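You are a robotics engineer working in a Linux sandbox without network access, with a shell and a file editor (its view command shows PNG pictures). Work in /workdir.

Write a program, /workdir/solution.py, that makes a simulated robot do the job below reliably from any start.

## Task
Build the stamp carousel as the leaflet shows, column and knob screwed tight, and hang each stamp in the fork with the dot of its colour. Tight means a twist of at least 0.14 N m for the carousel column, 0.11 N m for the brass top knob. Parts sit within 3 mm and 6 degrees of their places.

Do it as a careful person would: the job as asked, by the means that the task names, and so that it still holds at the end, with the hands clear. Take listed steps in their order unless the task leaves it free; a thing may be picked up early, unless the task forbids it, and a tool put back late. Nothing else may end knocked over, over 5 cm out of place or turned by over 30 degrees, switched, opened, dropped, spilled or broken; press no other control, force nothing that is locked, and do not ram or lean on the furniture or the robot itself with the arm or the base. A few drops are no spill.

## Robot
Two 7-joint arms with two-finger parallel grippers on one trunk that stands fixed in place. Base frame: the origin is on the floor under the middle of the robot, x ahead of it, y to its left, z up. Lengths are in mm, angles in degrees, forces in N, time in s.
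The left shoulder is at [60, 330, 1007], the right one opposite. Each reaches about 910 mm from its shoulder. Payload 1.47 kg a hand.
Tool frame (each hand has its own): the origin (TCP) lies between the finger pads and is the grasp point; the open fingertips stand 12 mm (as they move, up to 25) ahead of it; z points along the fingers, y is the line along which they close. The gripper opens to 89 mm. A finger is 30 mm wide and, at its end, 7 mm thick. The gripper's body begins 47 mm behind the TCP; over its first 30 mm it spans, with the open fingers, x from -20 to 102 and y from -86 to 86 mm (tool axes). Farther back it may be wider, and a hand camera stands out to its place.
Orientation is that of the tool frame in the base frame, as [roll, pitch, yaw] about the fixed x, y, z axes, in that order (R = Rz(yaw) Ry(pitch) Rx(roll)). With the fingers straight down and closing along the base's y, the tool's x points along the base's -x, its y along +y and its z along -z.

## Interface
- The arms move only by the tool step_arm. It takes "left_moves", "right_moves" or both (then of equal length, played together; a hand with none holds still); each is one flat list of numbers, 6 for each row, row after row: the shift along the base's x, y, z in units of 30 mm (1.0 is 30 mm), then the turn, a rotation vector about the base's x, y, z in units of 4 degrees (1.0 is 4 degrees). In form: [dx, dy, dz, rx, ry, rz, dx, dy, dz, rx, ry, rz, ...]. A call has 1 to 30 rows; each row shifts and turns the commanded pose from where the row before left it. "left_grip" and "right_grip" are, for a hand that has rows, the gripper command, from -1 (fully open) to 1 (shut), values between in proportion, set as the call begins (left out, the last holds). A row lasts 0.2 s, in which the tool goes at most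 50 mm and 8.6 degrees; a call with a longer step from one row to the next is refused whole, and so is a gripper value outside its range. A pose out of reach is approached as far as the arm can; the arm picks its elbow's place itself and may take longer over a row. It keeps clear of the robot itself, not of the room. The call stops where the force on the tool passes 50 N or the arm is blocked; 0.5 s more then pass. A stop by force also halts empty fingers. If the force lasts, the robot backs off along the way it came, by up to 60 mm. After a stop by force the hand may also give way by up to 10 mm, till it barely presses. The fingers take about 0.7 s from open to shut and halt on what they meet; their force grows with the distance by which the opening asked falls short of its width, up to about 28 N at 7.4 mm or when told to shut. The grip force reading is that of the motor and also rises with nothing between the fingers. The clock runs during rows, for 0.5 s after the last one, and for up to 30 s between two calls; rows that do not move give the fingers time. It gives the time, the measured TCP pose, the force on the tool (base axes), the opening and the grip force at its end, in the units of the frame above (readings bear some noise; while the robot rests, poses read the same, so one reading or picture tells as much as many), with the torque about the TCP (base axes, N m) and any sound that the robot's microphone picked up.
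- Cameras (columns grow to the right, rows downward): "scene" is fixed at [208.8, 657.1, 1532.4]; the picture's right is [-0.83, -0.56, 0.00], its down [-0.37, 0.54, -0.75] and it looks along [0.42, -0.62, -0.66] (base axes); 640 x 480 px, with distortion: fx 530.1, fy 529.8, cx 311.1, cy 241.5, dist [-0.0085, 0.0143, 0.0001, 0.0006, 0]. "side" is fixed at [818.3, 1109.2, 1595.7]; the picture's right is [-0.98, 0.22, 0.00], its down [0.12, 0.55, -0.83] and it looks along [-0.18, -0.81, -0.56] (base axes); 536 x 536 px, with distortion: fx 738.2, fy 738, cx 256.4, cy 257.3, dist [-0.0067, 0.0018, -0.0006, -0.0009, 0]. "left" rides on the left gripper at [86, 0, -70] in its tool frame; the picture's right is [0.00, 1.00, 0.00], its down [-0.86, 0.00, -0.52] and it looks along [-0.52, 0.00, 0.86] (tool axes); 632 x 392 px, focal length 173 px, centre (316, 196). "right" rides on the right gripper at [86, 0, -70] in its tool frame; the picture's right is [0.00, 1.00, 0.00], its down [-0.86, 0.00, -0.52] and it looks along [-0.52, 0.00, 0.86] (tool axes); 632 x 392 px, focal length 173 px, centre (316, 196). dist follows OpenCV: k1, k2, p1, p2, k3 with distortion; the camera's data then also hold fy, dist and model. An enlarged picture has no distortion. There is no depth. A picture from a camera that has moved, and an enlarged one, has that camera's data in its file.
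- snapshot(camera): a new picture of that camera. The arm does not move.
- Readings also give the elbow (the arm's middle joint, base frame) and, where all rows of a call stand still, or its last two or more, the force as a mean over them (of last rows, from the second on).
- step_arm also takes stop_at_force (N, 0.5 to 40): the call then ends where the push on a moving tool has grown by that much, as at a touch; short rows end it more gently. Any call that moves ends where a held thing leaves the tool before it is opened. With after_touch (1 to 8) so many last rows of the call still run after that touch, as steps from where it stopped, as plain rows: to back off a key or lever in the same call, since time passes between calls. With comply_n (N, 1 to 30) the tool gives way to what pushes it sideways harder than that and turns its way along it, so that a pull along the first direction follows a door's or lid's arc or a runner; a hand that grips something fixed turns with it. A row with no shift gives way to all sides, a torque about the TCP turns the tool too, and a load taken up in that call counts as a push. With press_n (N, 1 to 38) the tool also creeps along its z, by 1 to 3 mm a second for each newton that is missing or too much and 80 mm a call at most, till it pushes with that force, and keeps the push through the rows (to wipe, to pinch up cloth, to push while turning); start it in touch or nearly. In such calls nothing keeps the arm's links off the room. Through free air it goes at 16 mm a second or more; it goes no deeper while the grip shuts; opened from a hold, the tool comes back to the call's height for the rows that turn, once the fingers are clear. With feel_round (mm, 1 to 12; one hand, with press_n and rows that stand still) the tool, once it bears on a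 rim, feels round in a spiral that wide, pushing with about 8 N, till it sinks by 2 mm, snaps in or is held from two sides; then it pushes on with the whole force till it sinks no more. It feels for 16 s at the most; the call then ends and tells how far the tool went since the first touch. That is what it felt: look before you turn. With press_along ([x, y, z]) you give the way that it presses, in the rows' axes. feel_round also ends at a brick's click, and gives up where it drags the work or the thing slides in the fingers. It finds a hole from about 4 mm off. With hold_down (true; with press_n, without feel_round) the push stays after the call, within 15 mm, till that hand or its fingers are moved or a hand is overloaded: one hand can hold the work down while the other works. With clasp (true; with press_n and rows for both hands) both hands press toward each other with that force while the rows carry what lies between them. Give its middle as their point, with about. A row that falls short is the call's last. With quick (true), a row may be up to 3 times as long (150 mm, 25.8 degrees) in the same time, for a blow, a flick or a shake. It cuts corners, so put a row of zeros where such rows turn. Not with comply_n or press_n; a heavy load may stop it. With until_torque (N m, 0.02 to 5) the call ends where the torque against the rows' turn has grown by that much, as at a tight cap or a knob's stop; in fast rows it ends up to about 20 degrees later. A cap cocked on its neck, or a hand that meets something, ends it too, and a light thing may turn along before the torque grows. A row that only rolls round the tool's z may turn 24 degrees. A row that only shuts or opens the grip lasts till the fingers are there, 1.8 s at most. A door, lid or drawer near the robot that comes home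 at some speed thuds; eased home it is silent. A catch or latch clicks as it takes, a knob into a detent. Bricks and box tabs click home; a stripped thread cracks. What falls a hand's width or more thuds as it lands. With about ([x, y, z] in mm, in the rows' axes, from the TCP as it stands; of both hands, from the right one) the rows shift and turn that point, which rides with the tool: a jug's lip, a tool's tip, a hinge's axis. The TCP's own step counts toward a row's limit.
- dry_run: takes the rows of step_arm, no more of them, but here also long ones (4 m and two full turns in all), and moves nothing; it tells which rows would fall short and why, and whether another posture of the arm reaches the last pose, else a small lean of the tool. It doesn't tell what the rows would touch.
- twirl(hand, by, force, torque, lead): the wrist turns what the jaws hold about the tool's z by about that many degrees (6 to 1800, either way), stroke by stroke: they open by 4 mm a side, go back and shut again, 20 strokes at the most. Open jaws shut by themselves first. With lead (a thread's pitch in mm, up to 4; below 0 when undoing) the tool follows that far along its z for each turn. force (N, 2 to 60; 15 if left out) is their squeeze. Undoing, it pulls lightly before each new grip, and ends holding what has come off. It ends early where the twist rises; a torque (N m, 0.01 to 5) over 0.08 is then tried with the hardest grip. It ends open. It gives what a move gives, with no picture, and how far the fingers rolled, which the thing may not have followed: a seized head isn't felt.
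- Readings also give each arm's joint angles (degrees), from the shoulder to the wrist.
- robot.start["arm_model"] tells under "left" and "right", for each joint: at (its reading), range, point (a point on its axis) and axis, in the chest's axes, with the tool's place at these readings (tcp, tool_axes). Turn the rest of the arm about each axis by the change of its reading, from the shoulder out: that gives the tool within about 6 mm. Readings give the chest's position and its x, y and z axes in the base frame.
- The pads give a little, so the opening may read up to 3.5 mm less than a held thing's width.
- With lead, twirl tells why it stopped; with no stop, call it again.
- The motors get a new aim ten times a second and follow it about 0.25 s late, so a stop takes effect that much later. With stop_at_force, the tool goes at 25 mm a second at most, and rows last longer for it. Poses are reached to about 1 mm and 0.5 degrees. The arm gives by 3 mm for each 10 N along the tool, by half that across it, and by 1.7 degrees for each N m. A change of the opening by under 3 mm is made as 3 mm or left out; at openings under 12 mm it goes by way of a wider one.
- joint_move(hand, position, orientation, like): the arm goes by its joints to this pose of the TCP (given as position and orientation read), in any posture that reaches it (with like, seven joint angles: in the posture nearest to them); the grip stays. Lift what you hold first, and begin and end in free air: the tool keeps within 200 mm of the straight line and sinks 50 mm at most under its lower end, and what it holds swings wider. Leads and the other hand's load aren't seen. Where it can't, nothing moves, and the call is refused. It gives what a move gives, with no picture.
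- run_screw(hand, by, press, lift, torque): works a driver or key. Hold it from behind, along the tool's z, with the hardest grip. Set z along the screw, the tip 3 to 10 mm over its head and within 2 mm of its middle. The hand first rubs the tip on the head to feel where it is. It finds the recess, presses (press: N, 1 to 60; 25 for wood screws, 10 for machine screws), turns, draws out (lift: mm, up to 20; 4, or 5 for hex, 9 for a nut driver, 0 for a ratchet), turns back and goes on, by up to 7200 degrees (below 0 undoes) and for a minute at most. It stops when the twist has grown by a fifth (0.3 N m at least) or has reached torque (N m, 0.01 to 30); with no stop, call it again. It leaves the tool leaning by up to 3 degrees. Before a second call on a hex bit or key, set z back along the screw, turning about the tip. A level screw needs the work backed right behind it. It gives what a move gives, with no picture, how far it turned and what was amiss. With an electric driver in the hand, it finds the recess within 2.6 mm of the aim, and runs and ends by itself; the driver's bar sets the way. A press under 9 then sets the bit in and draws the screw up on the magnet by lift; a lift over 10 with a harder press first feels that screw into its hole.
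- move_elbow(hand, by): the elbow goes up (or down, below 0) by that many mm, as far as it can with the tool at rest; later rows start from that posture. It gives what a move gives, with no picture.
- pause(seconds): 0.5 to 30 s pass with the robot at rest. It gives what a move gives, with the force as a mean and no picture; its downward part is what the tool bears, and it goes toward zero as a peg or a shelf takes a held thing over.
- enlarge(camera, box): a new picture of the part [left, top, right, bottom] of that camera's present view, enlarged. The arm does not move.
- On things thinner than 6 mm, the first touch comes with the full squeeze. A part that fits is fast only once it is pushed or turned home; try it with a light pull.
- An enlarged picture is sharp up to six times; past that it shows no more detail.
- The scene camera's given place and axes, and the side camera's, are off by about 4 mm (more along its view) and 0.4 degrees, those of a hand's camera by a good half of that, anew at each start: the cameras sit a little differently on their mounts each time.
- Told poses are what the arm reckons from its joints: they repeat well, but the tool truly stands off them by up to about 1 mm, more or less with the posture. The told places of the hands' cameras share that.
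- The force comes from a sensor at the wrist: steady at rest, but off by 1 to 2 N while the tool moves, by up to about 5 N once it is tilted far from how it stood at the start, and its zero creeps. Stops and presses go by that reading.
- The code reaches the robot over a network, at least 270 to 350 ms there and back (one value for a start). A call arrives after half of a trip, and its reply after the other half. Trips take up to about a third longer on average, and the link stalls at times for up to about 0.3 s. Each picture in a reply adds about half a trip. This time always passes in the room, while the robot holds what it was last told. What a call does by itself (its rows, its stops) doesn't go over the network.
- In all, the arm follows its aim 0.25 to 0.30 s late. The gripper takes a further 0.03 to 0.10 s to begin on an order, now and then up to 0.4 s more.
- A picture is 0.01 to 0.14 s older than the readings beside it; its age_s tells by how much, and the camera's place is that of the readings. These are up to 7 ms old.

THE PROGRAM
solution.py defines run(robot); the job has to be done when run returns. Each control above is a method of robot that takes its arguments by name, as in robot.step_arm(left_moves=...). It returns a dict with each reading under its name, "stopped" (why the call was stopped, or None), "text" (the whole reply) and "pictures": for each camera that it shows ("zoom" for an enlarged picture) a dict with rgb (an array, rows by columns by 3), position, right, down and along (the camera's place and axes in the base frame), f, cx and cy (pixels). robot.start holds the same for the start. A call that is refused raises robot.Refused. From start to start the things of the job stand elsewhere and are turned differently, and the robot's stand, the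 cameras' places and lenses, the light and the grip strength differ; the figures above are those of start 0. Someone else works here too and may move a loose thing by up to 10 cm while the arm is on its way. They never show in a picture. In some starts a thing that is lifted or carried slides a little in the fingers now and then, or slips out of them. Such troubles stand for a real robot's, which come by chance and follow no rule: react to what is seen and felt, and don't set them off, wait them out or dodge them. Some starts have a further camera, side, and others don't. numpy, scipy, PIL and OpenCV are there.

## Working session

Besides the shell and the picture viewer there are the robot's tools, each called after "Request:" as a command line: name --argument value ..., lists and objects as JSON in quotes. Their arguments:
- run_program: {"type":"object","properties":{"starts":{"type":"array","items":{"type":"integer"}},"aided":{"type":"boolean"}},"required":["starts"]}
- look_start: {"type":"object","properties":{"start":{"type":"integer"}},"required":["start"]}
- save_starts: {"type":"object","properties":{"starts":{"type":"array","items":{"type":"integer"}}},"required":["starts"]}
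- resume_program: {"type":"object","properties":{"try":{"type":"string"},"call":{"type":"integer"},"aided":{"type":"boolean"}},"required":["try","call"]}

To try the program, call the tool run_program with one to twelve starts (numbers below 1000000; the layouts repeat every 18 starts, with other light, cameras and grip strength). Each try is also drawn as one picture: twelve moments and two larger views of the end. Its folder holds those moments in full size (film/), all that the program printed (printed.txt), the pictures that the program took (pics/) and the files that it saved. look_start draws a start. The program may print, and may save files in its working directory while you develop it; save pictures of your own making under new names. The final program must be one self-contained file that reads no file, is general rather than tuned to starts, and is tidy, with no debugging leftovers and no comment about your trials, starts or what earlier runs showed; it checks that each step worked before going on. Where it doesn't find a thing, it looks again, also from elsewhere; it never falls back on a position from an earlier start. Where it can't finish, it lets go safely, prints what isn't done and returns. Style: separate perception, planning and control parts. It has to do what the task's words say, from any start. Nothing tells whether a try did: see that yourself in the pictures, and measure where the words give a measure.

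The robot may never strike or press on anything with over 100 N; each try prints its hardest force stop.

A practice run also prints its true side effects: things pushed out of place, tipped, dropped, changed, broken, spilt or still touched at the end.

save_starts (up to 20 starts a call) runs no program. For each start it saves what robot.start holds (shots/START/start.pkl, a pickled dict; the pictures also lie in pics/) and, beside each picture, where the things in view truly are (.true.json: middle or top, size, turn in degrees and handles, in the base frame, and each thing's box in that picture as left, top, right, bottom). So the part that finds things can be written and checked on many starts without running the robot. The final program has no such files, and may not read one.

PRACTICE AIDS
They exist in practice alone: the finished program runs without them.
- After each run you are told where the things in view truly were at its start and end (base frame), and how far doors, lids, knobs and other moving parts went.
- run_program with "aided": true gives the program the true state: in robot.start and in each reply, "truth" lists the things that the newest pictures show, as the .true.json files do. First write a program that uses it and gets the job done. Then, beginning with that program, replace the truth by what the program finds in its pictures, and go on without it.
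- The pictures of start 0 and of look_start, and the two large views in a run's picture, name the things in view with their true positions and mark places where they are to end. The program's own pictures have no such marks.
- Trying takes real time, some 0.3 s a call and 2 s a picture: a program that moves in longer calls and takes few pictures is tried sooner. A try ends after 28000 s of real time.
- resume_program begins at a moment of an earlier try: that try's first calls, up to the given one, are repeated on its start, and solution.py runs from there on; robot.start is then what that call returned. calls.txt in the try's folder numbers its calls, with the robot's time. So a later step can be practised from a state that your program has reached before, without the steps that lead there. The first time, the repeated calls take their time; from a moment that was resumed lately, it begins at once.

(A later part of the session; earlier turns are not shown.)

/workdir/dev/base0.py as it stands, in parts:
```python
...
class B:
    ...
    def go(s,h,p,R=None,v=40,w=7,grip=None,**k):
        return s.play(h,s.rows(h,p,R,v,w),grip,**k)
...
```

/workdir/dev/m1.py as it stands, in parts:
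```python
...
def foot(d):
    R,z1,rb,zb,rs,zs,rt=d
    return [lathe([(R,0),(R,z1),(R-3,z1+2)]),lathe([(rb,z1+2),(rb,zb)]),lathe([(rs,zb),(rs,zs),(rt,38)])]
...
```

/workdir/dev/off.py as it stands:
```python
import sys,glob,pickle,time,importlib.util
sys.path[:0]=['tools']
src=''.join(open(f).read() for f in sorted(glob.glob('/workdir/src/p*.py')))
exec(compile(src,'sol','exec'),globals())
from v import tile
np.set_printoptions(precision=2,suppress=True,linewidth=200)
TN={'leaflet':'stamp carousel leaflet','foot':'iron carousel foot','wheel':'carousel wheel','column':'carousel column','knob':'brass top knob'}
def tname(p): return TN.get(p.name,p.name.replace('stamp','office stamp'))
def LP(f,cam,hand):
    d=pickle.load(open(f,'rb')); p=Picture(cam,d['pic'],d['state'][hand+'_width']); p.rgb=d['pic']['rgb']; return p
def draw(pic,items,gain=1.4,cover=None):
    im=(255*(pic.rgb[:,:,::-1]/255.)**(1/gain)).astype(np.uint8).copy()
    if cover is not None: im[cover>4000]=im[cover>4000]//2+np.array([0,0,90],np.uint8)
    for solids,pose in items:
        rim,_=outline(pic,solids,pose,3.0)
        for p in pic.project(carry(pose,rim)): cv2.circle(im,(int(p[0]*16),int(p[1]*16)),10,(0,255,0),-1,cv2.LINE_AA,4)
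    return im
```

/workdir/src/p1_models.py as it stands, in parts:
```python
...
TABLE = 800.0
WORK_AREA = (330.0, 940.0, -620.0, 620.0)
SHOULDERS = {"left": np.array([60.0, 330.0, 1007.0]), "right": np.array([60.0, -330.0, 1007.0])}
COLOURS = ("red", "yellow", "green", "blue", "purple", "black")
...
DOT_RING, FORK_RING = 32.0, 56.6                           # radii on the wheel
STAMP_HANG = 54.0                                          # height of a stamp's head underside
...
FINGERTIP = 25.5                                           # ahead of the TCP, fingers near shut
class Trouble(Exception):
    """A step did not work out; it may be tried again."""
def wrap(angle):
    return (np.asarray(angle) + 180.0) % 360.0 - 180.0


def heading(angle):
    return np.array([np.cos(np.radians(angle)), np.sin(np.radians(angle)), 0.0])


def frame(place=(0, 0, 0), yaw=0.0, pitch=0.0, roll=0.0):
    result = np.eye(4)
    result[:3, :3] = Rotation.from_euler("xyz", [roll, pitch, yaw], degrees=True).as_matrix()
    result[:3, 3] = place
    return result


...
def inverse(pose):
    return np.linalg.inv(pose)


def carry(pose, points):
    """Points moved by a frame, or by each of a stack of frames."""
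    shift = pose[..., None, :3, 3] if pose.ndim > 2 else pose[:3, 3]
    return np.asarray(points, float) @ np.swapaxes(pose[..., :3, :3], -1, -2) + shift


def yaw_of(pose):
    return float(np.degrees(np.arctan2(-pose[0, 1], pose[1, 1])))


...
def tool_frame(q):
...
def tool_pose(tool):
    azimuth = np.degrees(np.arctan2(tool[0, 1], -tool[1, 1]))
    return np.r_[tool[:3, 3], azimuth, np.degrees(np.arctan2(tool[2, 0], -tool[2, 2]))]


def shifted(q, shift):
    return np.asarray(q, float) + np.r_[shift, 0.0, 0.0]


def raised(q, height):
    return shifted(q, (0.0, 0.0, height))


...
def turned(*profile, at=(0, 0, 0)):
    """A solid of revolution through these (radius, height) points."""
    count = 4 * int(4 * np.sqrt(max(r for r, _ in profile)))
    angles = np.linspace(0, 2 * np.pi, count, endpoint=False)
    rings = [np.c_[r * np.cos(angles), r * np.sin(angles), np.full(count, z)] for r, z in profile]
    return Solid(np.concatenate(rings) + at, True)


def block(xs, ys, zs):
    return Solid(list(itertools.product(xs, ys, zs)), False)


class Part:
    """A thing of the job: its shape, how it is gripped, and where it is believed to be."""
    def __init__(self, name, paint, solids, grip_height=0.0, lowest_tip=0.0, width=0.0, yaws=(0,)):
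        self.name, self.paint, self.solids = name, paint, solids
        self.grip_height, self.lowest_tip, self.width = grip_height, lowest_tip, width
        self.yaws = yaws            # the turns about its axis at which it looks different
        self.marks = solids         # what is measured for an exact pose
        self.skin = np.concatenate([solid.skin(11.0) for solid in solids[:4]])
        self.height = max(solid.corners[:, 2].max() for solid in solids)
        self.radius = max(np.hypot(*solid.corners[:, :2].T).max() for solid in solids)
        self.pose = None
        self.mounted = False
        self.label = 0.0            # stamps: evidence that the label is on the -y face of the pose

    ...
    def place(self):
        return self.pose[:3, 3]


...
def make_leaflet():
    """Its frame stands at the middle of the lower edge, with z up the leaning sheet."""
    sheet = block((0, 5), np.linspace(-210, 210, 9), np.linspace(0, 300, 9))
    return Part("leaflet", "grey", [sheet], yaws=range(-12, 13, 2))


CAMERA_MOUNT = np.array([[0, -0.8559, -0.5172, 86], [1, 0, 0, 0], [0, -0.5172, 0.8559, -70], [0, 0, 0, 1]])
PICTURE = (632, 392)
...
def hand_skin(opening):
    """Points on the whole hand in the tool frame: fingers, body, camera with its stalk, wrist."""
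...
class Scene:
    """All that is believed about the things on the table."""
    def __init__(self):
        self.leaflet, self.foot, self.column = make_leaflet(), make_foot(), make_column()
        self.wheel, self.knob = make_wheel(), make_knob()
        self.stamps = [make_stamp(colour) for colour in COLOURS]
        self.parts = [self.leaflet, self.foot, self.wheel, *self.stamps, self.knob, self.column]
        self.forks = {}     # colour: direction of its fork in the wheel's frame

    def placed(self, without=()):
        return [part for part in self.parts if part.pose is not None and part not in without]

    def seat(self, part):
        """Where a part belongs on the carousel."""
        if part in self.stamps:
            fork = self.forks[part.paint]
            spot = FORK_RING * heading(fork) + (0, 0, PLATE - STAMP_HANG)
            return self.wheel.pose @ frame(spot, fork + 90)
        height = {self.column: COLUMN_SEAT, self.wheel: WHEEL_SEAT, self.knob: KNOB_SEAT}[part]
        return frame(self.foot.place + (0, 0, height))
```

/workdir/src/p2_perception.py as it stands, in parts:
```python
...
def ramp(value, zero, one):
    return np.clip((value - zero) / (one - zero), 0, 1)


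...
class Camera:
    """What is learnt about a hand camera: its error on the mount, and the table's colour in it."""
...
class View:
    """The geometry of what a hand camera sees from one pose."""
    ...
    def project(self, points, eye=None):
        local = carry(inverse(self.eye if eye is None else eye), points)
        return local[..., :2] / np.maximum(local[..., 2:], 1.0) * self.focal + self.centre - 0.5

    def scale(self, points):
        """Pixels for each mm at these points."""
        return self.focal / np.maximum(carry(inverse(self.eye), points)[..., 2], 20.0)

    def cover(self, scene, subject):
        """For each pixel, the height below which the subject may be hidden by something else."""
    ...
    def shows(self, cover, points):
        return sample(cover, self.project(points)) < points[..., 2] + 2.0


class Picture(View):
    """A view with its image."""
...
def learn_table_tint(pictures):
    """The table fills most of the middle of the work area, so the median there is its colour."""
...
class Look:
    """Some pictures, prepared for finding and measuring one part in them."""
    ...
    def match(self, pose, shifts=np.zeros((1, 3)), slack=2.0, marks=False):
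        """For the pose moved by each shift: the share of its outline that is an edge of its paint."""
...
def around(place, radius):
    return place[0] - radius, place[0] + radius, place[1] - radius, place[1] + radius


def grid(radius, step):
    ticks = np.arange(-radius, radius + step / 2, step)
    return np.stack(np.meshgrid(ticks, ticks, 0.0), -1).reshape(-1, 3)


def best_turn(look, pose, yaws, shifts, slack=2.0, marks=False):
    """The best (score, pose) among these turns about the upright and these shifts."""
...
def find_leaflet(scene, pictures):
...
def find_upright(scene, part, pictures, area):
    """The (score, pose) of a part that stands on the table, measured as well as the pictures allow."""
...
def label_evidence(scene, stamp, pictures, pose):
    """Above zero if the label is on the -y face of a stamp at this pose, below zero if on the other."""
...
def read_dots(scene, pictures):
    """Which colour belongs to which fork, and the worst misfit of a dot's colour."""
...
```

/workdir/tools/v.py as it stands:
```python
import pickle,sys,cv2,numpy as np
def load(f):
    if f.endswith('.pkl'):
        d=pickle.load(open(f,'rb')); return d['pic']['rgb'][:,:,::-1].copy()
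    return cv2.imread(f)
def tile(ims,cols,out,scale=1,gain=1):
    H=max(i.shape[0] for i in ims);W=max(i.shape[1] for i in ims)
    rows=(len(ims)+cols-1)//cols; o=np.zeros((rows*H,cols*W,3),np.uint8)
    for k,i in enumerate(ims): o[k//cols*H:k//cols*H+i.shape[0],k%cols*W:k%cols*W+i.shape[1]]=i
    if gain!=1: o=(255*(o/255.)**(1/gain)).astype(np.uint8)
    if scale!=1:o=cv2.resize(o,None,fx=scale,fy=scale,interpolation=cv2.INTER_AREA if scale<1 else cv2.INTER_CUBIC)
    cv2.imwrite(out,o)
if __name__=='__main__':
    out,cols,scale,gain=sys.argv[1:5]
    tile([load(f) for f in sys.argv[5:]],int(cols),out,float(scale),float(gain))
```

```bash
cd /workdir && python3 - <<'E'
import pickle,numpy as np
for i in range(18):
    s=pickle.load(open(f'shots/{i}/start.pkl','rb')); print(i,s['left_joint angles'],s['right_joint angles'],s['left_orientation'][2],s['right_orientation'][2])
E
cat dev/e2.py | head -40; cat dev/e3.py | head -30; grep -h -i -E "twirl|twist|STOP" runs/00[5-8]_start1/printed.txt | cut -c1-260 | head -14
```

```text
0 [39.8, -19.4, -4.6, 118.8, -1.6, 80.2, -143.9] [84.0, -26.1, -49.7, 117.7, -20.0, 80.4, -139.0] -179.6 179.9
1 [53.7, -21.3, -16.2, 109.3, -5.9, 91.2, -141.7] [64.0, -31.9, -24.6, 116.1, -12.7, 93.3, -138.1] 179.9 -179.9
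2 [-58.5, -17.8, 28.5, 118.2, 8.6, 77.7, 147.0] [-62.1, -40.5, 42.3, 128.6, 26.0, 84.5, 149.9] 180.0 179.9
3 [36.4, -14.3, -11.0, 115.3, -2.7, 78.8, -153.7] [-43.6, -15.1, 0.4, 112.9, 0.2, 82.2, 136.8] -180.0 180.0
4 [83.4, -46.2, -43.7, 119.1, -30.3, 96.8, -134.2] [58.0, -20.4, -19.1, 108.5, -6.6, 90.9, -140.1] 179.9 180.0
5 [-42.4, -13.0, 7.7, 100.6, 1.7, 92.3, 145.2] [73.8, -44.4, -39.8, 121.7, -26.7, 94.7, -139.3] -180.0 -180.0
6 [81.2, -25.4, -47.2, 116.2, -18.6, 82.2, -140.6] [64.3, -35.3, -24.8, 116.7, -14.1, 95.8, -137.8] 179.9 180.0
7 [83.8, -40.7, -46.1, 119.1, -28.1, 91.5, -135.2] [54.6, -19.7, -16.4, 112.5, -5.5, 86.4, -140.6] -179.9 -180.0
8 [38.4, -17.9, -14.3, 116.4, -4.4, 81.0, -154.5] [64.1, -35.2, -24.9, 118.5, -14.1, 94.0, -137.8] -180.0 -180.0
9 [34.5, -10.4, 4.6, 108.3, 0.9, 82.1, -141.0] [63.0, -42.7, -23.5, 118.7, -16.0, 101.1, -137.9] 180.0 180.0
10 [39.1, -17.5, -3.2, 117.6, -1.0, 79.9, -143.8] [75.3, -41.2, -42.3, 123.6, -26.3, 89.4, -138.9] -180.0 -179.9
11 [51.8, -18.8, -14.0, 112.2, -4.5, 86.1, -141.2] [-45.4, -15.4, -2.1, 117.4, -0.5, 78.0, 132.8] 180.0 179.9
12 [40.2, -19.2, -5.0, 114.0, -1.6, 85.1, -144.4] [63.2, -40.0, -24.4, 121.0, -15.7, 96.2, -137.8] -180.0 -179.9
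13 [63.7, -24.2, -23.6, 108.1, -9.5, 94.2, -138.7] [64.1, -26.3, -24.0, 109.9, -10.5, 94.4, -138.5] -180.0 -179.9
14 [-32.9, -14.5, -1.7, 108.4, -0.4, 86.1, 145.5] [61.6, -31.9, -46.5, 120.7, -22.7, 83.1, -157.3] 180.0 180.0
15 [-48.0, -15.6, 12.1, 115.4, 3.3, 79.8, 143.0] [-34.3, -14.1, -14.7, 103.3, -3.6, 90.4, 131.4] -180.0 180.0
16 [25.2, -2.3, 1.5, 105.2, -0.1, 77.1, -153.4] [-41.5, -14.0, -8.1, 104.4, -2.0, 89.4, 130.7] 179.9 180.0
17 [60.8, -27.7, -22.3, 115.9, -10.2, 90.0, -139.3] [81.2, -30.1, -46.6, 117.2, -21.5, 84.9, -139.3] 179.9 179.9
def run(robot):
    b=B(robot); b.cams=robot.start['pictures']; h='left'
    C=np.array(b.truth('column',False)['centre']); F=np.array(b.truth('foot',False)['centre'])
    b.mv('right',[400,-400,1120],0)
    b.mv(h,[560,287,1050],0); b.grip(h,50)
    b.mv(h,[C[0],C[1],985],0); b.mv(h,[C[0],C[1],985],0); b.rep1(h)
    b.zoom(h,[C[0],C[1],880],60,'c0')
    b.mv(h,[C[0],C[1],905],0,v=15); b.rep1(h)
    b.zoom(h,[C[0],C[1],870],60,'c1')
    b.grip(h,0); b.rep1(h,'grip'); b.extra()
    b.mv(h,[C[0],C[1],965],0,v=15); b.rep1(h,'lift')
    b.mv(h,[F[0],F[1],965],0,v=25); b.mv(h,[F[0],F[1],950],0,v=25); b.rep1(h,'over')
    b.zoom(h,[F[0],F[1],860],70,'c2')
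    b.zoom('scene',[F[0],F[1],880],90,'c3')
    b.go(h,[F[0],F[1],925],v=1,stop_at_force=4); b.rep1(h,'touch'); b.extra()
    b.call('step_arm',left_moves=[0]*6*3,press_n=6); b.rep1(h,'press'); b.extra()
    b.zoom('scene',[F[0],F[1],850],50,'c4')
    for i in range(6):
        b.call('twirl',hand=h,by=720,force=25,torque=0.2,lead=1.25); b.rep1(h,'tw'); b.extra()
        print(b.truth('column'),b.truth('foot',False))
        if b.rep.get('stopped'): pass
    b.zoom('scene',[F[0],F[1],880],90,'c5')
def run(robot):
    b=B(robot); h='right'
    b.cams={c:b.call('snapshot',camera=c)['pictures'][c] for c in('scene','side')}
    b.mv('left',[450,450,1100],0)
    for name,off,tilt,rr,paz in (('black',-150,0,56.5,0),('red',-90,20,58,20),('yellow',-30,20,55,0)):
        w=b.truth('wheel'); F=np.array(w['centre'][:2]); s=b.truth(name); S=s['centre'][:2]
        a=w['yaw']+off; u=np.array([np.cos(np.radians(a)),np.sin(np.radians(a))]); d=(a+90-s['yaw']+180)%360-180
        if abs(d)>70: d=(d+90)%180-90
        paz=25-d/2 if tilt else 0
        R=down(paz,tilt); o=-R[:,2]*(25-6)*1.0 if not tilt else -R[:,2]*20+[0,0,2]
        G=np.array([*S,864])+o
        b.grip(h,45); b.mv(h,[G[0],G[1],1020],paz,tilt); b.mv(h,G+[0,0,40],paz,tilt); b.zoom(h,[*S,840],45,'s0'+name); b.mv(h,G,paz,tilt,v=10); b.grip(h,0); b.rep1(h,'grip')
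        o2=Rot.from_euler('z',d,degrees=True).apply(o)
        b.mv(h,G+[0,0,130],paz,tilt,v=20); print(b.truth(name))
        T=lambda r,z: np.array([*(F+u*r),z])+o2
        b.mv(h,T(110,1000),paz+d,tilt,v=25); b.mv(h,T(95,952),paz+d,tilt,v=15);b.mv(h,T(95,952),paz+d,tilt,v=15); b.zoom(h,[*(F+u*60),930],70,'s1'+name); print(b.truth(name))
        b.go(h,T(rr,952),v=3,stop_at_force=3); b.rep1(h,'in'); print(b.truth(name),b.truth('wheel',False))
        b.go(h,T(rr,938),v=1,stop_at_force=3); b.rep1(h,'down'); print(b.truth(name),b.truth('wheel',False)); b.zoom('scene',[*(F+u*56),935],45,'s2'+name)
        b.grip(h,45); b.go(h,b.pose(h)[0]+[0,0,60]); print(b.truth(name),b.truth('wheel',False), F+u*56.5); b.zoom(h,[*(F+u*40),933],70,'s3'+name)
        if name=='black':
            b.grip(h,0); w=b.truth('wheel')
    b.zoom('scene',[*F,930],90,'s4')
    {'stopped': None}
STOP stopped in row 17 (left hand): the force on the tool changed by as much as was asked; the 
    {'stopped': "stopped in row 17 (left hand): the force on the tool changed by as much as was asked; the commanded pose now lies on the row's line, as far along as the tool got", 'stopped in row 17 (left hand)': "the force on the tool changed by as much as w
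    {'stopped': None}
    {'stopped': None, 'fingers rolled': 720.0, 'strokes': 5}
    {'stopped': None, 'fingers rolled': 720.0, 'strokes': 5}
    {'stopped': 'the twist at the wrist rose to the torque asked for', 'fingers rolled': 1.0, 'strokes': 2}
    {'stopped': 'the twist at the wrist rose to the torque asked for', 'fingers rolled': 1.0, 'strokes': 2}
    {'stopped': 'the twist at the wrist rose to the torque asked for', 'fingers rolled': 1.0, 'strokes': 2}
    {'stopped': 'the twist at the wrist rose to the torque asked for', 'fingers rolled': 1.0, 'strokes': 2}
    {'stopped': None}
STOP stopped in row 15 (left hand): the force on the tool changed by as much as was asked; the 
    {'stopped': 'stopped in row 3 (left hand): it sank and bears again, or is held from two sides; the commanded pose is now the measured one', 'the left tool went since the first touch': [-1.6, 0.2, 0.0], 'stopped in row 3 (left hand)': 'it sank and bears aga
STOP stopped in row 4 (left hand): the force on the tool passed its limit at 64 N (the readings
```

```bash
cd /workdir && cat > src/p3_planning.py <<'E'

# ======================================================================================
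# Planning: reach, clearance, routes, viewpoints, grasps and resting spots
# ======================================================================================

UP = np.array([0.0, 0.0, 1.0])
WRIST_BACK, WRIST_ASIDE, UPPER_ARM, FOREARM, REACH = 246.4, 76.0, 297.6, 351.2, 640.0
AMPLE = 30.0                    # clearances are counted up to this
LEANS = (0, 10, 20, 30, 40)
SPINS = np.arange(0, 360, 15)
ENTRY_RING, ENTRY_LIFT = 100.0, 10.0    # where a stamp begins its way into the fork


def unit(vectors):
    return vectors / (np.linalg.norm(vectors, axis=-1, keepdims=True) + 1e-9)


def dot(a, b):
    return (a * b).sum(-1, keepdims=True)


class Posture:
    """The arm's shape at a stack of hand poses, with the elbow up."""

    def __init__(self, hand, poses):
        tool = tool_frame(poses)
        along = tool[:, :3, 2]
        flange = tool[:, :3, 3] - WRIST_BACK * along - SHOULDERS[hand]
        forearm = unit(flange * (1, 1, 0)) - 0.05 * UP
        for _ in range(3):
            outward = unit(forearm - dot(forearm, along) * along)
            wrist = flange - WRIST_ASIDE * outward
            span = np.linalg.norm(wrist, axis=1, keepdims=True)
            bend = np.arccos(np.clip((FOREARM ** 2 + span ** 2 - UPPER_ARM ** 2) / (2 * FOREARM * span), -1, 1))
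            pitch = np.arcsin(wrist[:, 2:] / span) - bend - np.radians(12.75)
            level = unit(wrist * (1, 1, 0))
            forearm = level * np.cos(pitch) + UP * np.sin(pitch)
        self.span, self.level, self.forearm, self.wrist = span[:, 0], level, forearm, wrist + SHOULDERS[hand]
        self.wrist_bend = np.degrees(np.arccos(np.clip(dot(forearm, along)[:, 0], -1, 1)))
        self.wrist_roll = np.degrees(np.arccos(np.clip(dot(outward, tool[:, :3, 0])[:, 0], -1, 1)))
        overhand = dot(outward, UP * np.cos(pitch) - level * np.sin(pitch))[:, 0] > 0.2
        self.regular = (self.wrist_bend > 14) & overhand & (self.span > 280)
        self.reachable = self.regular & (self.span < REACH) & (self.wrist_roll < 150)

    @property
    def strain(self):
        return (2 * ramp(self.span, REACH - 25, REACH) + 2 * ramp(self.wrist_roll, 100, 150)
                + self.wrist_roll / 180 + 2 * ramp(self.wrist_bend, 30, 14))


def bearing(hand, place):
    return np.degrees(np.arctan2(place[1] - SHOULDERS[hand][1], place[0] - SHOULDERS[hand][0]))


def unwound(hand, q):
    """The same pose with its azimuth within half a turn of the arm's own direction."""
    toward = bearing(hand, q)
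    return np.r_[q[:3], toward + wrap(q[3] - toward), q[4]]


def within_reach(hand, poses):
    """The poses drawn toward the shoulder by as much as they lie out of reach."""
    poses = np.array(poses, float)
    for _ in range(3):
        posture = Posture(hand, poses)
        poses[:, :3] -= posture.level * 1.05 * np.maximum(posture.span - REACH, 0)[:, None]
    return poses


def clearance(scene, hand, poses, opening, load=None, without=()):
    """For each pose: the least gap between hand, forearm or load and all that stands about."""
    skin = hand_skin(int(round(opening)))
    if load:
        skin = np.concatenate([skin, carry(load[1], load[0].skin)])
    posture = Posture(hand, poses)
    forearm = posture.wrist[:, None] - posture.forearm[:, None] * np.arange(0, 240, 30)[:, None]
    points = np.concatenate([carry(tool_frame(poses), skin), forearm], 1)
    girth = np.tile(np.r_[np.zeros(len(skin)), np.full(forearm.shape[1], 58.0)], len(poses))
    owner = np.repeat(np.arange(len(poses)), points.shape[1])
    points = points.reshape(-1, 3)
    bottom = points[:, 2] - girth
    gaps = np.minimum(bottom.reshape(len(poses), -1).min(1) - scene.floor(), AMPLE)
    for part in scene.placed(without):
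        corners = carry(part.pose, np.concatenate([solid.corners for solid in part.bulk]))
        low, high = corners.min(0) - AMPLE, corners.max(0) + AMPLE
        near = np.flatnonzero(bottom < high[2])
        for axis in (1, 0):
            along = points[near, axis]
            near = near[(along + girth[near] > low[axis]) & (along - girth[near] < high[axis])]
        if len(near):
            local = carry(inverse(part.pose), points[near])
            np.minimum.at(gaps, owner[near], np.min([s.distance(local) for s in part.bulk], 0) - girth[near])
    wall = (scene.wall() - points[:, 0] - girth).reshape(len(poses), -1).min(1)
    return np.minimum(gaps, wall)


def measure(poses, stride, swing):
    """The length walked along these poses, in steps of so many mm or degrees."""
    steps = np.diff(poses, axis=0)
    lengths = np.maximum(np.linalg.norm(steps[:, :3], axis=1) / stride, np.hypot(steps[:, 3], steps[:, 4]) / swing)
    return np.r_[0, np.cumsum(lengths + 1e-9)]


def resample(poses, walked, stops):
    return np.stack([np.interp(stops, walked, column) for column in np.transpose(poses)], -1)


def plan_route(scene, hand, start, goal, opening, load=None):
    """Poses from start to goal: up, across and down, where possible over all the loose things."""
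    goal = unwound(hand, goal)
    skin = hand_skin(int(round(opening)))
    if load:
        skin = np.concatenate([skin, carry(load[1], load[0].skin)])
    hang = start[2] - carry(tool_frame(start), skin)[:, 2].min()
    is_far = np.linalg.norm(goal[:2] - start[:2]) > 40
    wanted = min(20.0, clearance(scene, hand, np.array([start, goal]), opening, load).min() - 1)
    routes = []
    for rise, inward in itertools.product((0, 25, 50, 80, 120, 170, 230), (0, 90, 180)):
        height = max(start[2], goal[2]) + rise
        above = [np.r_[q[:2], height, q[3:]] for q in (start, goal)]
        middle = shifted((above[0] + above[1]) / 2, (-inward, 0, 0))
        corners = np.array([start, above[0], middle, above[1], goal])
        too_low = max(0.0, scene.tallest_loose() + 15 + hang - height) * is_far
        routes.append((measure(corners, 1, np.inf)[-1] + 4 * too_low, corners))
    if not is_far:
        routes.append((0.0, np.array([start, goal])))
    best = (-np.inf, None)
    for _, corners in sorted(routes, key=lambda route: route[0]):
        walked = measure(corners, 9, 4)
        poses = resample(corners, walked, np.linspace(0, walked[-1], int(walked[-1]) + 3))
        poses[1:-1] = within_reach(hand, poses[1:-1])
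        if Posture(hand, poses[1:-1]).regular.all():
            gap = clearance(scene, hand, poses[1:-1], opening, load).min()
            if gap >= wanted:
                return poses
            best = max(best, (gap, poses), key=lambda option: option[0])
    if best[0] < min(4.0, wanted):
        raise Trouble("there is no free way for the %s hand" % hand)
    return best[1]


def plan_viewpoint(scene, hand, view, part, wish, distance, tilts=None, sight=None):
    """A hand pose from which the camera sees the part well, turned much as the wished pose is.

    The sight, if given, is the wished direction of the part in the picture (down, right)."""
    targets = carry(part.pose, np.concatenate([solid.corners[::7] for solid in part.marks]))
    middle = (targets.min(0) + targets.max(0)) / 2
    options = np.array(list(itertools.product(
        (0, -25, 25, -50, 50, -90, 90, -130, 130), tilts or (wish[4],), (1, 1.2, 1.45, 1.8),
        (-36, -26, -14, 0), (0, -20, 20, -40, 40))), float)
    turn, tilt, far, down, right = options.T
    poses = np.c_[np.zeros((len(options), 3)), wish[3] + turn, tilt]
    eyes = tool_frame(poses) @ CAMERA_MOUNT
    rays = unit(np.c_[np.tan(np.radians(right)), np.tan(np.radians(down)), np.ones(len(options))])
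    rays = np.einsum("nij,nj->ni", eyes[:, :3, :3], rays)
    poses[:, :3] = middle - distance * far[:, None] * rays - eyes[:, :3, 3]
    posture = Posture(hand, poses)
    cost = np.abs(turn) / 25 + np.abs(tilt - wish[4]) / 10 + 6 * (far - 1) + posture.strain / 2
    if sight is None:
        cost += 12 * (1 + rays[:, 2]) + np.abs(right) / 20
    else:
        cost += np.hypot(down - sight[0], right - sight[1]) / 10
    order = [k for k in np.argsort(cost) if posture.reachable[k]]
    best = (np.inf, None)
    for first in range(0, len(order), 30):
        batch = order[first:first + 30]
        for k, gap in zip(batch, clearance(scene, hand, poses[batch], view.opening, view.load)):
            if cost[k] >= best[0]:
                return best[1]
            if gap > 15:
                trial = View(view.camera, tool_frame(poses[k]), view.opening, view.load)
                hidden = 1 - trial.shows(trial.cover(scene, part), targets).mean()
                best = min(best, (cost[k] + 20 * hidden, poses[k]), key=lambda option: option[0])
    if best[1] is None:
        raise Trouble("the %s hand can't get a view of the %s" % (hand, part.name))
    return best[1]


def opening_for(part):
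    return part.width + 22.0


def hover_for(part):
    """How far over its grasp the hand waits and looks."""
    return part.height - part.lowest_tip + 28.0


def grasp_frame(part, lean, spin):
    """The part's frame in the tool's, held as deep as the fingertips' lower corner allows."""
    sine, cosine = np.sin(np.radians(lean)), np.cos(np.radians(lean))
    aside = -10 * sine
    depth = FINGERTIP - (part.grip_height - part.lowest_tip - (12 + aside) * sine) / cosine
    tool = tool_frame((0, 0, part.grip_height, spin, lean)) @ frame((-aside, 0, -min(depth, FINGERTIP - 3)))
    return inverse(tool)


def holding_pose(part, pose, grasp):
    """The hand pose that brings the held part to this pose; exact at the point where it joins."""
    joint = np.array([0, 0, STAMP_HANG - 10 if part.name.endswith("stamp") else 0.0])
    q = tool_pose(pose @ inverse(grasp))
    return shifted(q, carry(pose, joint) - carry(tool_frame(q) @ grasp, joint))


def stage_costs(scene, hand, part, poses, stages, spare=0.0):
    """The cost of working at each pose, infinite where it can't be done.

    The stages are the shifts from the pose that the hand must reach too."""
    cost = (poses[:, 4] / 10) ** 2
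    for shift in stages:
        posture = Posture(hand, poses + np.r_[shift, 0, 0])
        cost = cost + np.where(posture.reachable & (posture.span < REACH - spare), posture.strain / len(stages), np.inf)
    for shift in stages:
        alive = np.flatnonzero(np.isfinite(cost))
        if len(alive):
            gaps = clearance(scene, hand, poses[alive] + np.r_[shift, 0, 0], opening_for(part), without=[part])
            cost[alive] += np.where(gaps > 1.0 + spare / 8, ramp(gaps, 20, 0) * 4 / len(stages), np.inf)
    return cost


def grasp_costs(scene, hand, part, pose, stages, leans=LEANS, spare=0.0):
    """stage_costs for each lean (rows) and spin (columns) of the hand on the part at this pose."""
    cost = np.full((len(LEANS), len(SPINS)), np.inf)
    for row, lean in enumerate(LEANS):
        if lean in leans:
            poses = np.array([tool_pose(pose @ inverse(grasp_frame(part, lean, spin))) for spin in SPINS])
            cost[row] = stage_costs(scene, hand, part, poses, stages, spare)
    return cost


def table_costs(scene, hand, part, pose, spare=0.0):
    return grasp_costs(scene, hand, part, pose, [0 * UP, hover_for(part) * UP], spare=spare)


def entry_shift(scene, seat):
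    """From a stamp's seat to where it begins its way in."""
    return unit((seat[:3, 3] - scene.wheel.place) * (1, 1, 0)) * (ENTRY_RING - FORK_RING) + ENTRY_LIFT * UP


def seat_costs(scene, hand, part, seat=None, spare=0.0):
    seat = scene.seat(part) if seat is None else seat
    if part in scene.stamps:
        stages = [0 * UP, entry_shift(scene, seat), 35 * UP]
        return grasp_costs(scene, hand, part, seat, stages, LEANS[:4], spare)
    stages = [0 * UP, (40 if part is scene.wheel else 22) * UP]
    return grasp_costs(scene, hand, part, seat, stages, LEANS[:3] if part is scene.wheel else (0,), spare)


def free_spots(scene, part):
    """Places for the part amid the others, where the table surely is; the nearest come first."""
    others = scene.placed(without=[part, scene.leaflet])
    low, high = scene.table_span
    spots = np.array(list(itertools.product(np.arange(low[0], high[0], 22), np.arange(low[1], high[1], 22), [TABLE])))
    room = np.min([np.linalg.norm(spots[:, :2] - other.place[:2], axis=1) - other.radius for other in others], 0)
    room = np.minimum(room, np.linalg.norm(spots[:, :2] - scene.foot.place[:2], axis=1) - 105)
    room = np.minimum(room, -carry(inverse(frame(scene.leaflet.place, yaw_of(scene.leaflet.pose))), spots)[:, 0])
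    order = np.argsort(np.linalg.norm(spots - scene.foot.place, axis=1))
    return spots[order][room[order] > part.radius + 25]


class Transfer:
    """One carry: which hand takes the part how, and the pose at which it lets go."""

    def __init__(self, hand, lean, spin, target, is_final):
        self.hand, self.lean, self.spin, self.target, self.is_final = hand, lean, spin, target, is_final


def turn_table(first, second):
    """Costs of two works with one grasp, by (lean, spin at the first, turn of the part between)."""
    return np.stack([first + np.roll(second, -k, 1) for k in range(len(SPINS))], -1)


def cheapest(costs, hands):
    """(cost, hand, lean, spin, turn) of the least entry among the hands' turn tables."""
    index = np.unravel_index(np.argmin(costs), costs.shape)
    return costs[index], hands[index[0]], LEANS[index[1]], SPINS[index[2]], SPINS[index[3]]


def plan_transfer(scene, part, turn_costs, bias, aside=False):
    """The next carry of a part: to its seat if one grasp does for both ends, else to a spot between.

    turn_costs rates each turn of the part on its seat, bias each (hand, lean, spin). With aside,
    the part only has to get away from the foot."""
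    hands = list(SHOULDERS)
    takes = [table_costs(scene, hand, part, part.pose) + bias[k] for k, hand in enumerate(hands)]
    best = (np.inf, None)
    if not aside:
        seat = scene.seat(part)
        puts = [seat_costs(scene, hand, part) for hand in hands]
        cost, hand, lean, spin, turn = cheapest(np.array(list(map(turn_table, takes, puts))) + turn_costs, hands)
        best = (cost, Transfer(hand, lean, spin, seat @ frame(yaw=turn), True))
    usable = 0
    for spot in free_spots(scene, part):
        if best[0] < 18 + usable / 3 or usable == 30:
            break
        rests = [table_costs(scene, hand, part, frame(spot), spare=8.0) for hand in hands]
        costs = np.array(list(map(turn_table, takes, rests)))
        if not aside:
            onward = np.array(list(map(turn_table, puts, rests))).min((0, 1, 2))
            costs = costs + np.min([np.roll(onward, k) + turn_costs[k] for k in range(len(SPINS))], 0)
        cost, hand, lean, spin, turn = cheapest(costs, hands)
        usable += np.isfinite(cost)
        if cost + 14 < best[0]:
            best = (cost + 14, Transfer(hand, lean, spin, frame(spot, turn), False))
    if not np.isfinite(best[0]):
        raise Trouble("no grasp can bring the %s to its place" % part.name)
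    return best[1]


def wheel_turn_costs(scene):
    """For each turn of the wheel on the column: how awkward the stamps' carries would then be."""
    bare = Scene()
    bare.leaflet.pose, bare.wheel.pose, bare.is_surveyed = scene.leaflet.pose, scene.seat(scene.wheel), True
    bare.forks, total = {COLOURS[0]: 0.0}, np.zeros(len(SPINS))
    takes = {stamp: [table_costs(bare, hand, stamp, stamp.pose) for hand in SHOULDERS]
             for stamp in scene.stamps if stamp.pose is not None}
    for k, direction in enumerate(SPINS):
        bare.forks[COLOURS[0]] = direction
        puts = np.array([seat_costs(bare, hand, bare.stamps[0]) for hand in SHOULDERS])
        for stamp in takes:
            turn = (k - int(scene.forks[stamp.paint] // 15)) % len(SPINS)
            total[turn] += min((puts + takes[stamp]).min(), puts.min() + 16, 40)
    return (total - total.min()) / 3


def plan_screwing(scene, part, hand_now):
    """The hand and the upright pose on the part's axis from which to screw it."""
    options = []
    for hand in SHOULDERS:
        q = tool_pose(part.pose @ inverse(grasp_frame(part, 0, 0)))
        q[3:] = bearing(hand, q), 0.0
        poses = np.array([q + (0, 0, 0, turn, 0) for turn in range(-135, 136, 45)])
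        cost = stage_costs(scene, hand, part, poses, [0 * UP]).max()
        options.append((cost + 5 * (hand != hand_now), hand, q))
    cost, hand, q = min(options, key=lambda option: option[0])
    if not np.isfinite(cost):
        raise Trouble("no hand can stand upright over the " + part.name)
    return hand, q


def poke_pattern(step, rings):
    """Sideways offsets on a hexagonal grid, from the middle outward."""
    ticks = range(-rings, rings + 1)
    offsets = [step * (a * heading(0) + b * heading(60)) for a in ticks for b in ticks if abs(a + b) <= rings]
    return sorted(offsets, key=lambda offset: (round(np.linalg.norm(offset), 3), np.arctan2(offset[1], offset[0])))

E
cat > src/p4_control.py <<'E'

# ======================================================================================
# Control: one arm's moves, grips and pictures
# ======================================================================================

STILL = [0.0] * 6


class Dropped(Trouble):
    """The held part has left the fingers."""


class Arm:
    def __init__(self, robot, hand, readings):
        self.robot, self.hand, self.readings = robot, hand, readings
        self.camera = Camera()
        self.load = None        # (part, its frame in the tool's) while something is held
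        model = robot.start["arm_model"][hand]
        self.roll_sense = np.sign(np.dot(model["axis"][6], model["tool_axes"][2]))

    def call(self, control, **arguments):
        try:
            reply = getattr(self.robot, control)(**arguments)
        except self.robot.Refused as refusal:
            raise Trouble("%s was refused: %s" % (control, refusal))
        self.readings.update(reply)
        return reply

    def reading(self, name):
        return np.array(self.readings[self.hand + "_" + name], float)

    @property
    def opening(self):
        return float(self.reading("width"))

    @property
    def tool(self):
        roll, pitch, yaw = self.reading("orientation")
        return frame(self.reading("position"), yaw, pitch, roll)

    @property
    def q(self):
        """The hand's pose, with the azimuth on the turn that the wrist's last joint is on."""
        q = tool_pose(self.tool)
        guess = bearing(self.hand, q) - self.roll_sense * self.reading("joint angles")[6]
        q[3] = guess + wrap(q[3] - guess)
        return q

    @property
    def view(self):
        return View(self.camera, self.tool, self.opening, self.load)

    def play(self, poses, rests=2, **options):
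        """Go through the poses, one a row. Returns why the move was stopped, or None."""
        tools = np.concatenate([self.tool[None], tool_frame(poses)])
        turns = Rotation.from_matrix(tools[1:, :3, :3] @ tools[:-1, :3, :3].transpose(0, 2, 1))
        rows = np.c_[np.diff(tools[:, :3, 3], axis=0) / 30, turns.as_rotvec(degrees=True) / 4].tolist()
        rows += [STILL] * rests
        for first in range(0, len(rows), 30):
            moves = {self.hand + "_moves": [value for row in rows[first:first + 30] for value in row]}
            stopped = self.call("step_arm", **moves, **options)["stopped"]
            self.check_load()
            if stopped:
                return stopped
        return None

    def check_load(self):
        if self.load and self.opening < self.load[0].width - 5:
            part, self.load = self.load[0], None
            part.pose = frame(self.reading("position") * (1, 1, 0) + TABLE * UP)
            raise Dropped("the %s slipped out of the fingers" % part.name)

    def follow(self, route, stride=36.0):
        """Go along a route in free air, starting and ending softly."""
        walked = measure(route, stride, 7.0)
        count = int(np.ceil(walked[-1] + 1.5))
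        pace = np.minimum(np.minimum(np.arange(1, count + 1), np.arange(count, 0, -1)) / 2.3, 1)
        stopped = self.play(resample(route, walked, walked[-1] * np.cumsum(pace) / pace.sum()))
        if stopped or np.linalg.norm(self.q[:3] - route[-1][:3]) > 6 or abs(wrap(self.q[3] - route[-1][3])) > 4:
            raise Trouble("the %s hand did not get there (%s)" % (self.hand, stopped))

    def line(self, goal, stride):
        start = self.q
        goal = np.r_[goal[:3], start[3] + wrap(goal[3] - start[3]), goal[4]]
        return np.linspace(start, goal, int(measure(np.array([start, goal]), stride, 5.0)[-1]) + 2)

    def move(self, goal, stride=20.0):
        self.follow(self.line(goal, stride), stride)

    def settle(self, goal, tolerance=0.2):
        """Take up what is left between the measured pose and the goal."""
        for _ in range(3):
            if np.linalg.norm(self.q[:3] - goal[:3]) < tolerance and np.abs(wrap(self.q[3:] - goal[3:])).max() < 0.15:
                return
            self.play(self.line(goal, 10.0)[1:])

    def feel(self, goal, force=3.0, stride=1.0):
        """Move in a straight line until something is touched. Returns whether it was."""
        return bool(self.play(self.line(goal, stride)[1:], rests=0, stop_at_force=force))

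    def set_fingers(self, opening):
        command = float(np.clip(1 - 2 * opening / 89, -1, 1))
        self.call("step_arm", **{self.hand + "_moves": STILL, self.hand + "_grip": command})

    def open(self, opening):
        self.load = None
        if abs(self.opening - opening) > 3:
            self.set_fingers(opening)

    def twist(self):
        """The torque on the tool about its own z."""
        return float(self.reading("wrist_torque") @ self.tool[:3, 2])

    def picture(self, points=None, box=None):
        """A picture enlarged on these points or on a box of the camera's view, else the whole view."""
        if points is not None:
            pixels = self.view.project(points)
            low, high = np.clip(pixels.min(0) - 6, 0, PICTURE), np.clip(pixels.max(0) + 6, 0, PICTURE)
            half = np.array(PICTURE) / 2 * max(((high - low) / PICTURE).max(), 1 / 6)
            middle = np.clip((low + high) / 2, half, PICTURE - half)
            box = np.r_[middle - half, middle + half].round()
        if box is None:
            data = self.call("snapshot", camera=self.hand)["pictures"][self.hand]
        else:
            data = self.call("enlarge", camera=self.hand, box=[int(edge) for edge in box])["pictures"]["zoom"]
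        self.check_load()
        return Picture(self.camera, data, self.opening, self.load)

E
cat > src/p5_job.py <<'E'

# ======================================================================================
# The job
# ======================================================================================

SURVEY = {"right": [(470, -60, 1120, 0, 35), (450, -330, 1120, 0, 35)],
          "left": [(450, 330, 1120, 0, 35), (470, 60, 1120, 0, 35)]}
SECOND_SURVEY = {"right": [(560, -230, 1120, 0, 35), (370, -130, 1120, 0, 35), (400, -470, 1120, 0, 35)],
                 "left": [(400, 470, 1120, 0, 35), (370, 130, 1120, 0, 35), (560, 230, 1120, 0, 35)]}
SURVEY_BOX = (96, 0, 536, 273)
PARKED = {"left": (400, 500, 1130, 25, 0), "right": (400, -500, 1130, -25, 0)}
FOUND = 0.38                    # the least match at which a part counts as seen
THREADS = {"column": (1.25, 0.14, 8.5), "knob": (1.0, 0.11, 5.0)}   # lead, least twist, free drop


def extent(part, pose, margin=0.0):
    """Points that span a part at this pose, for framing a picture."""
    corners = carry(pose, np.concatenate([solid.corners for solid in part.marks]))
    return np.concatenate([corners + margin * heading(angle) for angle in (0, 90, 180, 270)])


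class Job:
    def __init__(self, robot):
        readings = dict(robot.start)
        self.arms = {hand: Arm(robot, hand, readings) for hand in SHOULDERS}
        self.arm = None
        self.scene = Scene()
        self.chance = np.random.default_rng(0)
        self.failures = 0       # in the step at hand; plans are varied the more, the more there were

    # ---- getting about ----

    def travel(self, goal):
        arm = self.arm
        route = plan_route(self.scene, arm.hand, arm.q, np.asarray(goal, float), arm.opening, arm.load)
        arm.follow(route, 28.0 if arm.load else 36.0)

    def park(self):
        if self.arm:
            self.travel(PARKED[self.arm.hand])
            self.arm = None

    def use(self, hand):
        """One arm works at a time; the other waits at its side."""
        if self.arm is not self.arms[hand]:
            self.park()
            self.arm = self.arms[hand]
        return self.arm

    # ---- finding and measuring ----

    def survey(self, poses):
        pictures = []
        for hand in sorted(poses, key=lambda name: self.arms[name] is not self.arm):
            arm = self.use(hand)
            for q in poses[hand]:
                self.travel(q)
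                pictures.append(arm.picture(box=SURVEY_BOX))
            if not self.scene.is_surveyed:
                learn_table_tint(pictures[-len(poses[hand]):])
        return pictures

    def calibrate(self, hand):
        """Find how the hand's camera sits on its mount, from views of the foot with the hand turned."""
        arm, scene, pictures = self.use(hand), self.scene, []
        toward = bearing(hand, scene.foot.place)
        for turn, tilt, distance, sight in ((0, 30, 270, (-14, 20)), (0, 30, 370, (-26, -20)), (-110, 0, 270, None),
                                            (0, 0, 270, (0, 0)), (110, 0, 270, None)):
            wish = (0, 0, 0, toward + turn, tilt)
            self.travel(plan_viewpoint(scene, hand, arm.view, scene.foot, wish, distance, sight=sight))
            pictures.append(arm.picture(extent(scene.foot, scene.foot.pose, 14)))
        look = Look(scene, scene.foot, pictures)
        for reach in (10.0, 2.0):
            pose = look.fit(scene.foot.pose, (8, 8, 1, 0, 0, 0), reach=reach, mount=(3, 3, 4, 0.3, 0.3, 0.3))
            scene.foot.pose = frame(pose[:3, 3] * (1, 1, 0) + TABLE * UP)
        if min(Look(scene, scene.foot, [picture]).match(pose, slack=1.0, marks=True)[0] for picture in pictures) < FOUND:
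            arm.camera.error = np.eye(4)
            raise Trouble("the views of the foot don't agree")

    def take_stock(self):
        scene = self.scene
        for hand in SHOULDERS:
            self.use(hand)
            self.arm.move(np.r_[self.arm.q[:2], 1130, self.arm.q[3:]])
        pictures = self.survey(SURVEY) + (self.survey(SECOND_SURVEY) if self.failures else [])
        scene.leaflet.pose = find_leaflet(scene, pictures)
        if scene.leaflet.pose is None or not self.spot(scene.foot, pictures, WORK_AREA):
            raise Trouble("the leaflet or the foot was not found")
        for hand in sorted(SHOULDERS, key=lambda name: self.arms[name] is not self.arm):
            self.calibrate(hand)
        missing = [part for part in scene.parts[2:] if not self.spot(part, pictures, WORK_AREA)]
        if missing:
            more = self.survey(SECOND_SURVEY)
            for part in missing:
                self.spot(part, more, WORK_AREA)
        places = [part.place for part in scene.placed(without=[scene.leaflet])]
        scene.table_span, scene.is_surveyed = (np.min(places, 0), np.max(places, 0)), True

    def spot(self, part, pictures, area, least=FOUND):
        """Look for a part standing in an area of the table, and note what is seen of it."""
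        scene = self.scene
        score, pose = find_upright(scene, part, pictures, area)
        if score < least:
            return False
        self.note(part, pose, pictures)
        return True

    def note(self, part, pose, pictures):
        """Take over a new pose, keeping track of the label's side and the forks' colours."""
        scene, before = self.scene, part.pose
        if part in scene.stamps:
            if before is not None and abs(wrap(yaw_of(pose) - yaw_of(before))) > 90:
                pose = pose @ frame(yaw=180)
            if before is None or abs(wrap(yaw_of(pose) - yaw_of(before))) > 30:
                part.label = 0.0
            part.label += label_evidence(scene, part, pictures, pose)
            if part.label < 0:
                pose, part.label = pose @ frame(yaw=180), -part.label
        part.pose = pose
        if part is scene.wheel:
            if before is not None:
                part.pose = pose @ frame(yaw=60 * round(float(wrap(yaw_of(before) - yaw_of(pose))) / 60))
            scene.forks = read_dots(scene, pictures)[0]

    def look_at(self, part, distance, margin, wish=None):
        """A picture of a part from a good viewpoint."""
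        arm = self.arm
        tilts = None if arm.load else (0, 15, 30)
        wish = arm.q if wish is None else wish
        self.travel(plan_viewpoint(self.scene, arm.hand, arm.view, part, wish, distance, tilts))
        return arm.picture(extent(part, part.pose, margin))

    def nearest_arm(self, part):
        spans = {hand: np.linalg.norm(part.place - SHOULDERS[hand]) - 80 * (self.arms[hand] is self.arm)
                 for hand in SHOULDERS}
        return self.use(min(spans, key=spans.get))

    def find(self, part):
        """Look for a part round where it was, then all over the table."""
        if part.pose is not None:
            arm = self.nearest_arm(part)
            arm.open(89)
            toward = bearing(arm.hand, part.place)
            pictures = [self.look_at(part, 300, 130, (0, 0, 0, toward + turn, 15)) for turn in (-40, 40)]
            if self.spot(part, pictures, around(part.place, 135), FOUND + 0.1):
                return
        part.pose, pictures = None, []
        for poses in (SURVEY, SECOND_SURVEY):
            pictures += self.survey(poses)
            if self.spot(part, pictures, WORK_AREA):
                return
        raise Trouble("the %s was not found" % part.name)

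    def read_label(self, stamp):
        """Look at a stamp's long side until it is clear which one bears the label."""
        arm = self.nearest_arm(stamp)
        for _ in range(2):
            if stamp.label > 0.5:
                return
            self.travel(plan_label_view(self.scene, arm.hand, arm.view, stamp))
            if not self.spot(stamp, [arm.picture(extent(stamp, stamp.pose, 25))], around(stamp.place, 15)):
                self.find(stamp)

    def moved_things(self):
        """The loose parts in plain view that are not where they were."""
        picture, scene, moved = self.arm.picture(), self.scene, []
        for part in scene.placed(without=[scene.leaflet]):
            if not part.mounted and not (part is scene.foot and scene.column.mounted):
                look = Look(scene, part, [picture])
                points = carry(part.pose, part.skin)
                in_view = picture.shows(look.covers[0], points).mean() > 0.8 and picture.scale(part.place) > 0.6
                if in_view and look.match(part.pose, grid(4.5, 1.5)).max() < 0.2:
                    moved.append(part)
        return moved

    def measure_load(self, picture):
        """See how the part sits in the fingers now."""
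        arm = self.arm
        part, grasp = arm.load
        look = Look(self.scene, part, [picture])
        pivot = picture.tool @ frame(carry(grasp, (0, 0, part.grip_height)))
        spin = 3.0 if len(part.yaws) > 1 else 0.0
        pose = look.fit(picture.tool @ grasp, (1.0, 0.3, 1.0, 0.3, 1.0, spin), pivot, reach=2.5)
        arm.load = (part, inverse(picture.tool) @ pose)

    def measure_base(self, base, wish, turns):
        """Measure the foot or the mounted wheel from close by; all that is on it goes along."""
        scene = self.scene
        distance = 190 if base is scene.foot else 150
        pictures = [self.look_at(base, distance, 12, wish + (0, 0, 0, turn, 0)) for turn in turns]
        look = Look(scene, base, pictures)
        score, pose = best_turn(look, base.pose, (0,) if base is scene.foot else range(-24, 25, 4), grid(6, 1.5), marks=True)
        pose = look.fit(pose, (3, 3, 1, 0, 0, 0 if base is scene.foot else 3), reach=2.5)
        if look.match(pose, marks=True)[0] < FOUND:
            raise Trouble("the %s is not where it was" % base.name)
        self.move_carousel(base, pose)

    def move_carousel(self, base, pose):
        scene = self.scene
        change = pose @ inverse(base.pose)
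        for part in scene.placed():
            if part.mounted or part is scene.foot:
                part.pose = change @ part.pose

    # ---- taking and putting ----

    def pick(self, part, plan):
        """Take the part. Returns False, with the hand empty, if things stand otherwise than planned."""
        arm, scene = self.use(plan.hand), self.scene
        grasp, planned = grasp_frame(part, plan.lean, plan.spin), part.pose
        arm.open(opening_for(part))
        self.travel(raised(holding_pose(part, planned, grasp), hover_for(part)))
        moved = [other for other in self.moved_things() if other is not part]
        if not self.spot(part, [arm.picture(extent(part, planned, 14))], around(part.place, 12), FOUND + 0.07):
            moved.append(part)
        for other in moved:
            self.find(other)
        if moved or np.linalg.norm(part.place - planned[:3, 3]) > 6 or abs(wrap(yaw_of(part.pose) - yaw_of(planned))) > 9:
            return False
        goal = holding_pose(part, part.pose, grasp)
        arm.move(raised(goal, hover_for(part) - 20))
        if arm.feel(goal, 4.0, 5.0):
            arm.move(raised(arm.q, hover_for(part)))
            self.find(part)
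            raise Trouble("the fingers met something on the way to the " + part.name)
        arm.settle(goal, 0.35)
        grasp = inverse(arm.tool) @ part.pose
        grasp = frame((0, -carry(grasp, (0, 0, part.grip_height))[1], 0)) @ grasp
        arm.set_fingers(0)
        if abs(arm.opening - part.width) > 3.5:
            arm.open(opening_for(part))
            arm.move(raised(goal, hover_for(part)))
            self.find(part)
            raise Trouble("the grip on the %s failed" % part.name)
        arm.load, part.pose = (part, grasp), None
        arm.move(within_reach(arm.hand, [raised(goal, 25)])[0], 12.0)
        return True

    def release(self, part):
        """Open the fingers, note where the part stays, and rise clear of it."""
        arm = self.arm
        part.pose = arm.tool @ arm.load[1]
        arm.open(opening_for(part))
        arm.move(within_reach(arm.hand, [raised(arm.q, hover_for(part) - 10)])[0])

    def set_down(self, target):
        arm = self.arm
        part = arm.load[0]
        self.travel(raised(holding_pose(part, target, arm.load[1]), 25))
        self.measure_load(arm.picture(extent(part, arm.tool @ arm.load[1], 12)))
        goal = holding_pose(part, target, arm.load[1])
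        if arm.feel(raised(goal, 4), 3.0, 4.0) or not arm.feel(raised(goal, -4), 2.5):
            raise Trouble("the table was not felt where it should be")
        self.release(part)
        part.pose = frame(part.place * (1, 1, 0) + TABLE * UP, yaw_of(part.pose))

    def fetch(self, part, turn_costs, aside=False):
        """Get the part into a hand that can mount it, by way of the table if need be. Returns its target."""
        for _ in range(7):
            if part.pose is None:
                self.find(part)
            if part in self.scene.stamps and part.label <= 0.5:
                self.read_label(part)
            bias = self.chance.uniform(0, 3 * self.failures, (2, len(LEANS), len(SPINS)))
            bias += np.array([self.arms[hand] is not self.arm for hand in SHOULDERS])[:, None, None]
            plan = plan_transfer(self.scene, part, turn_costs, bias, aside)
            if self.pick(part, plan):
                if plan.is_final:
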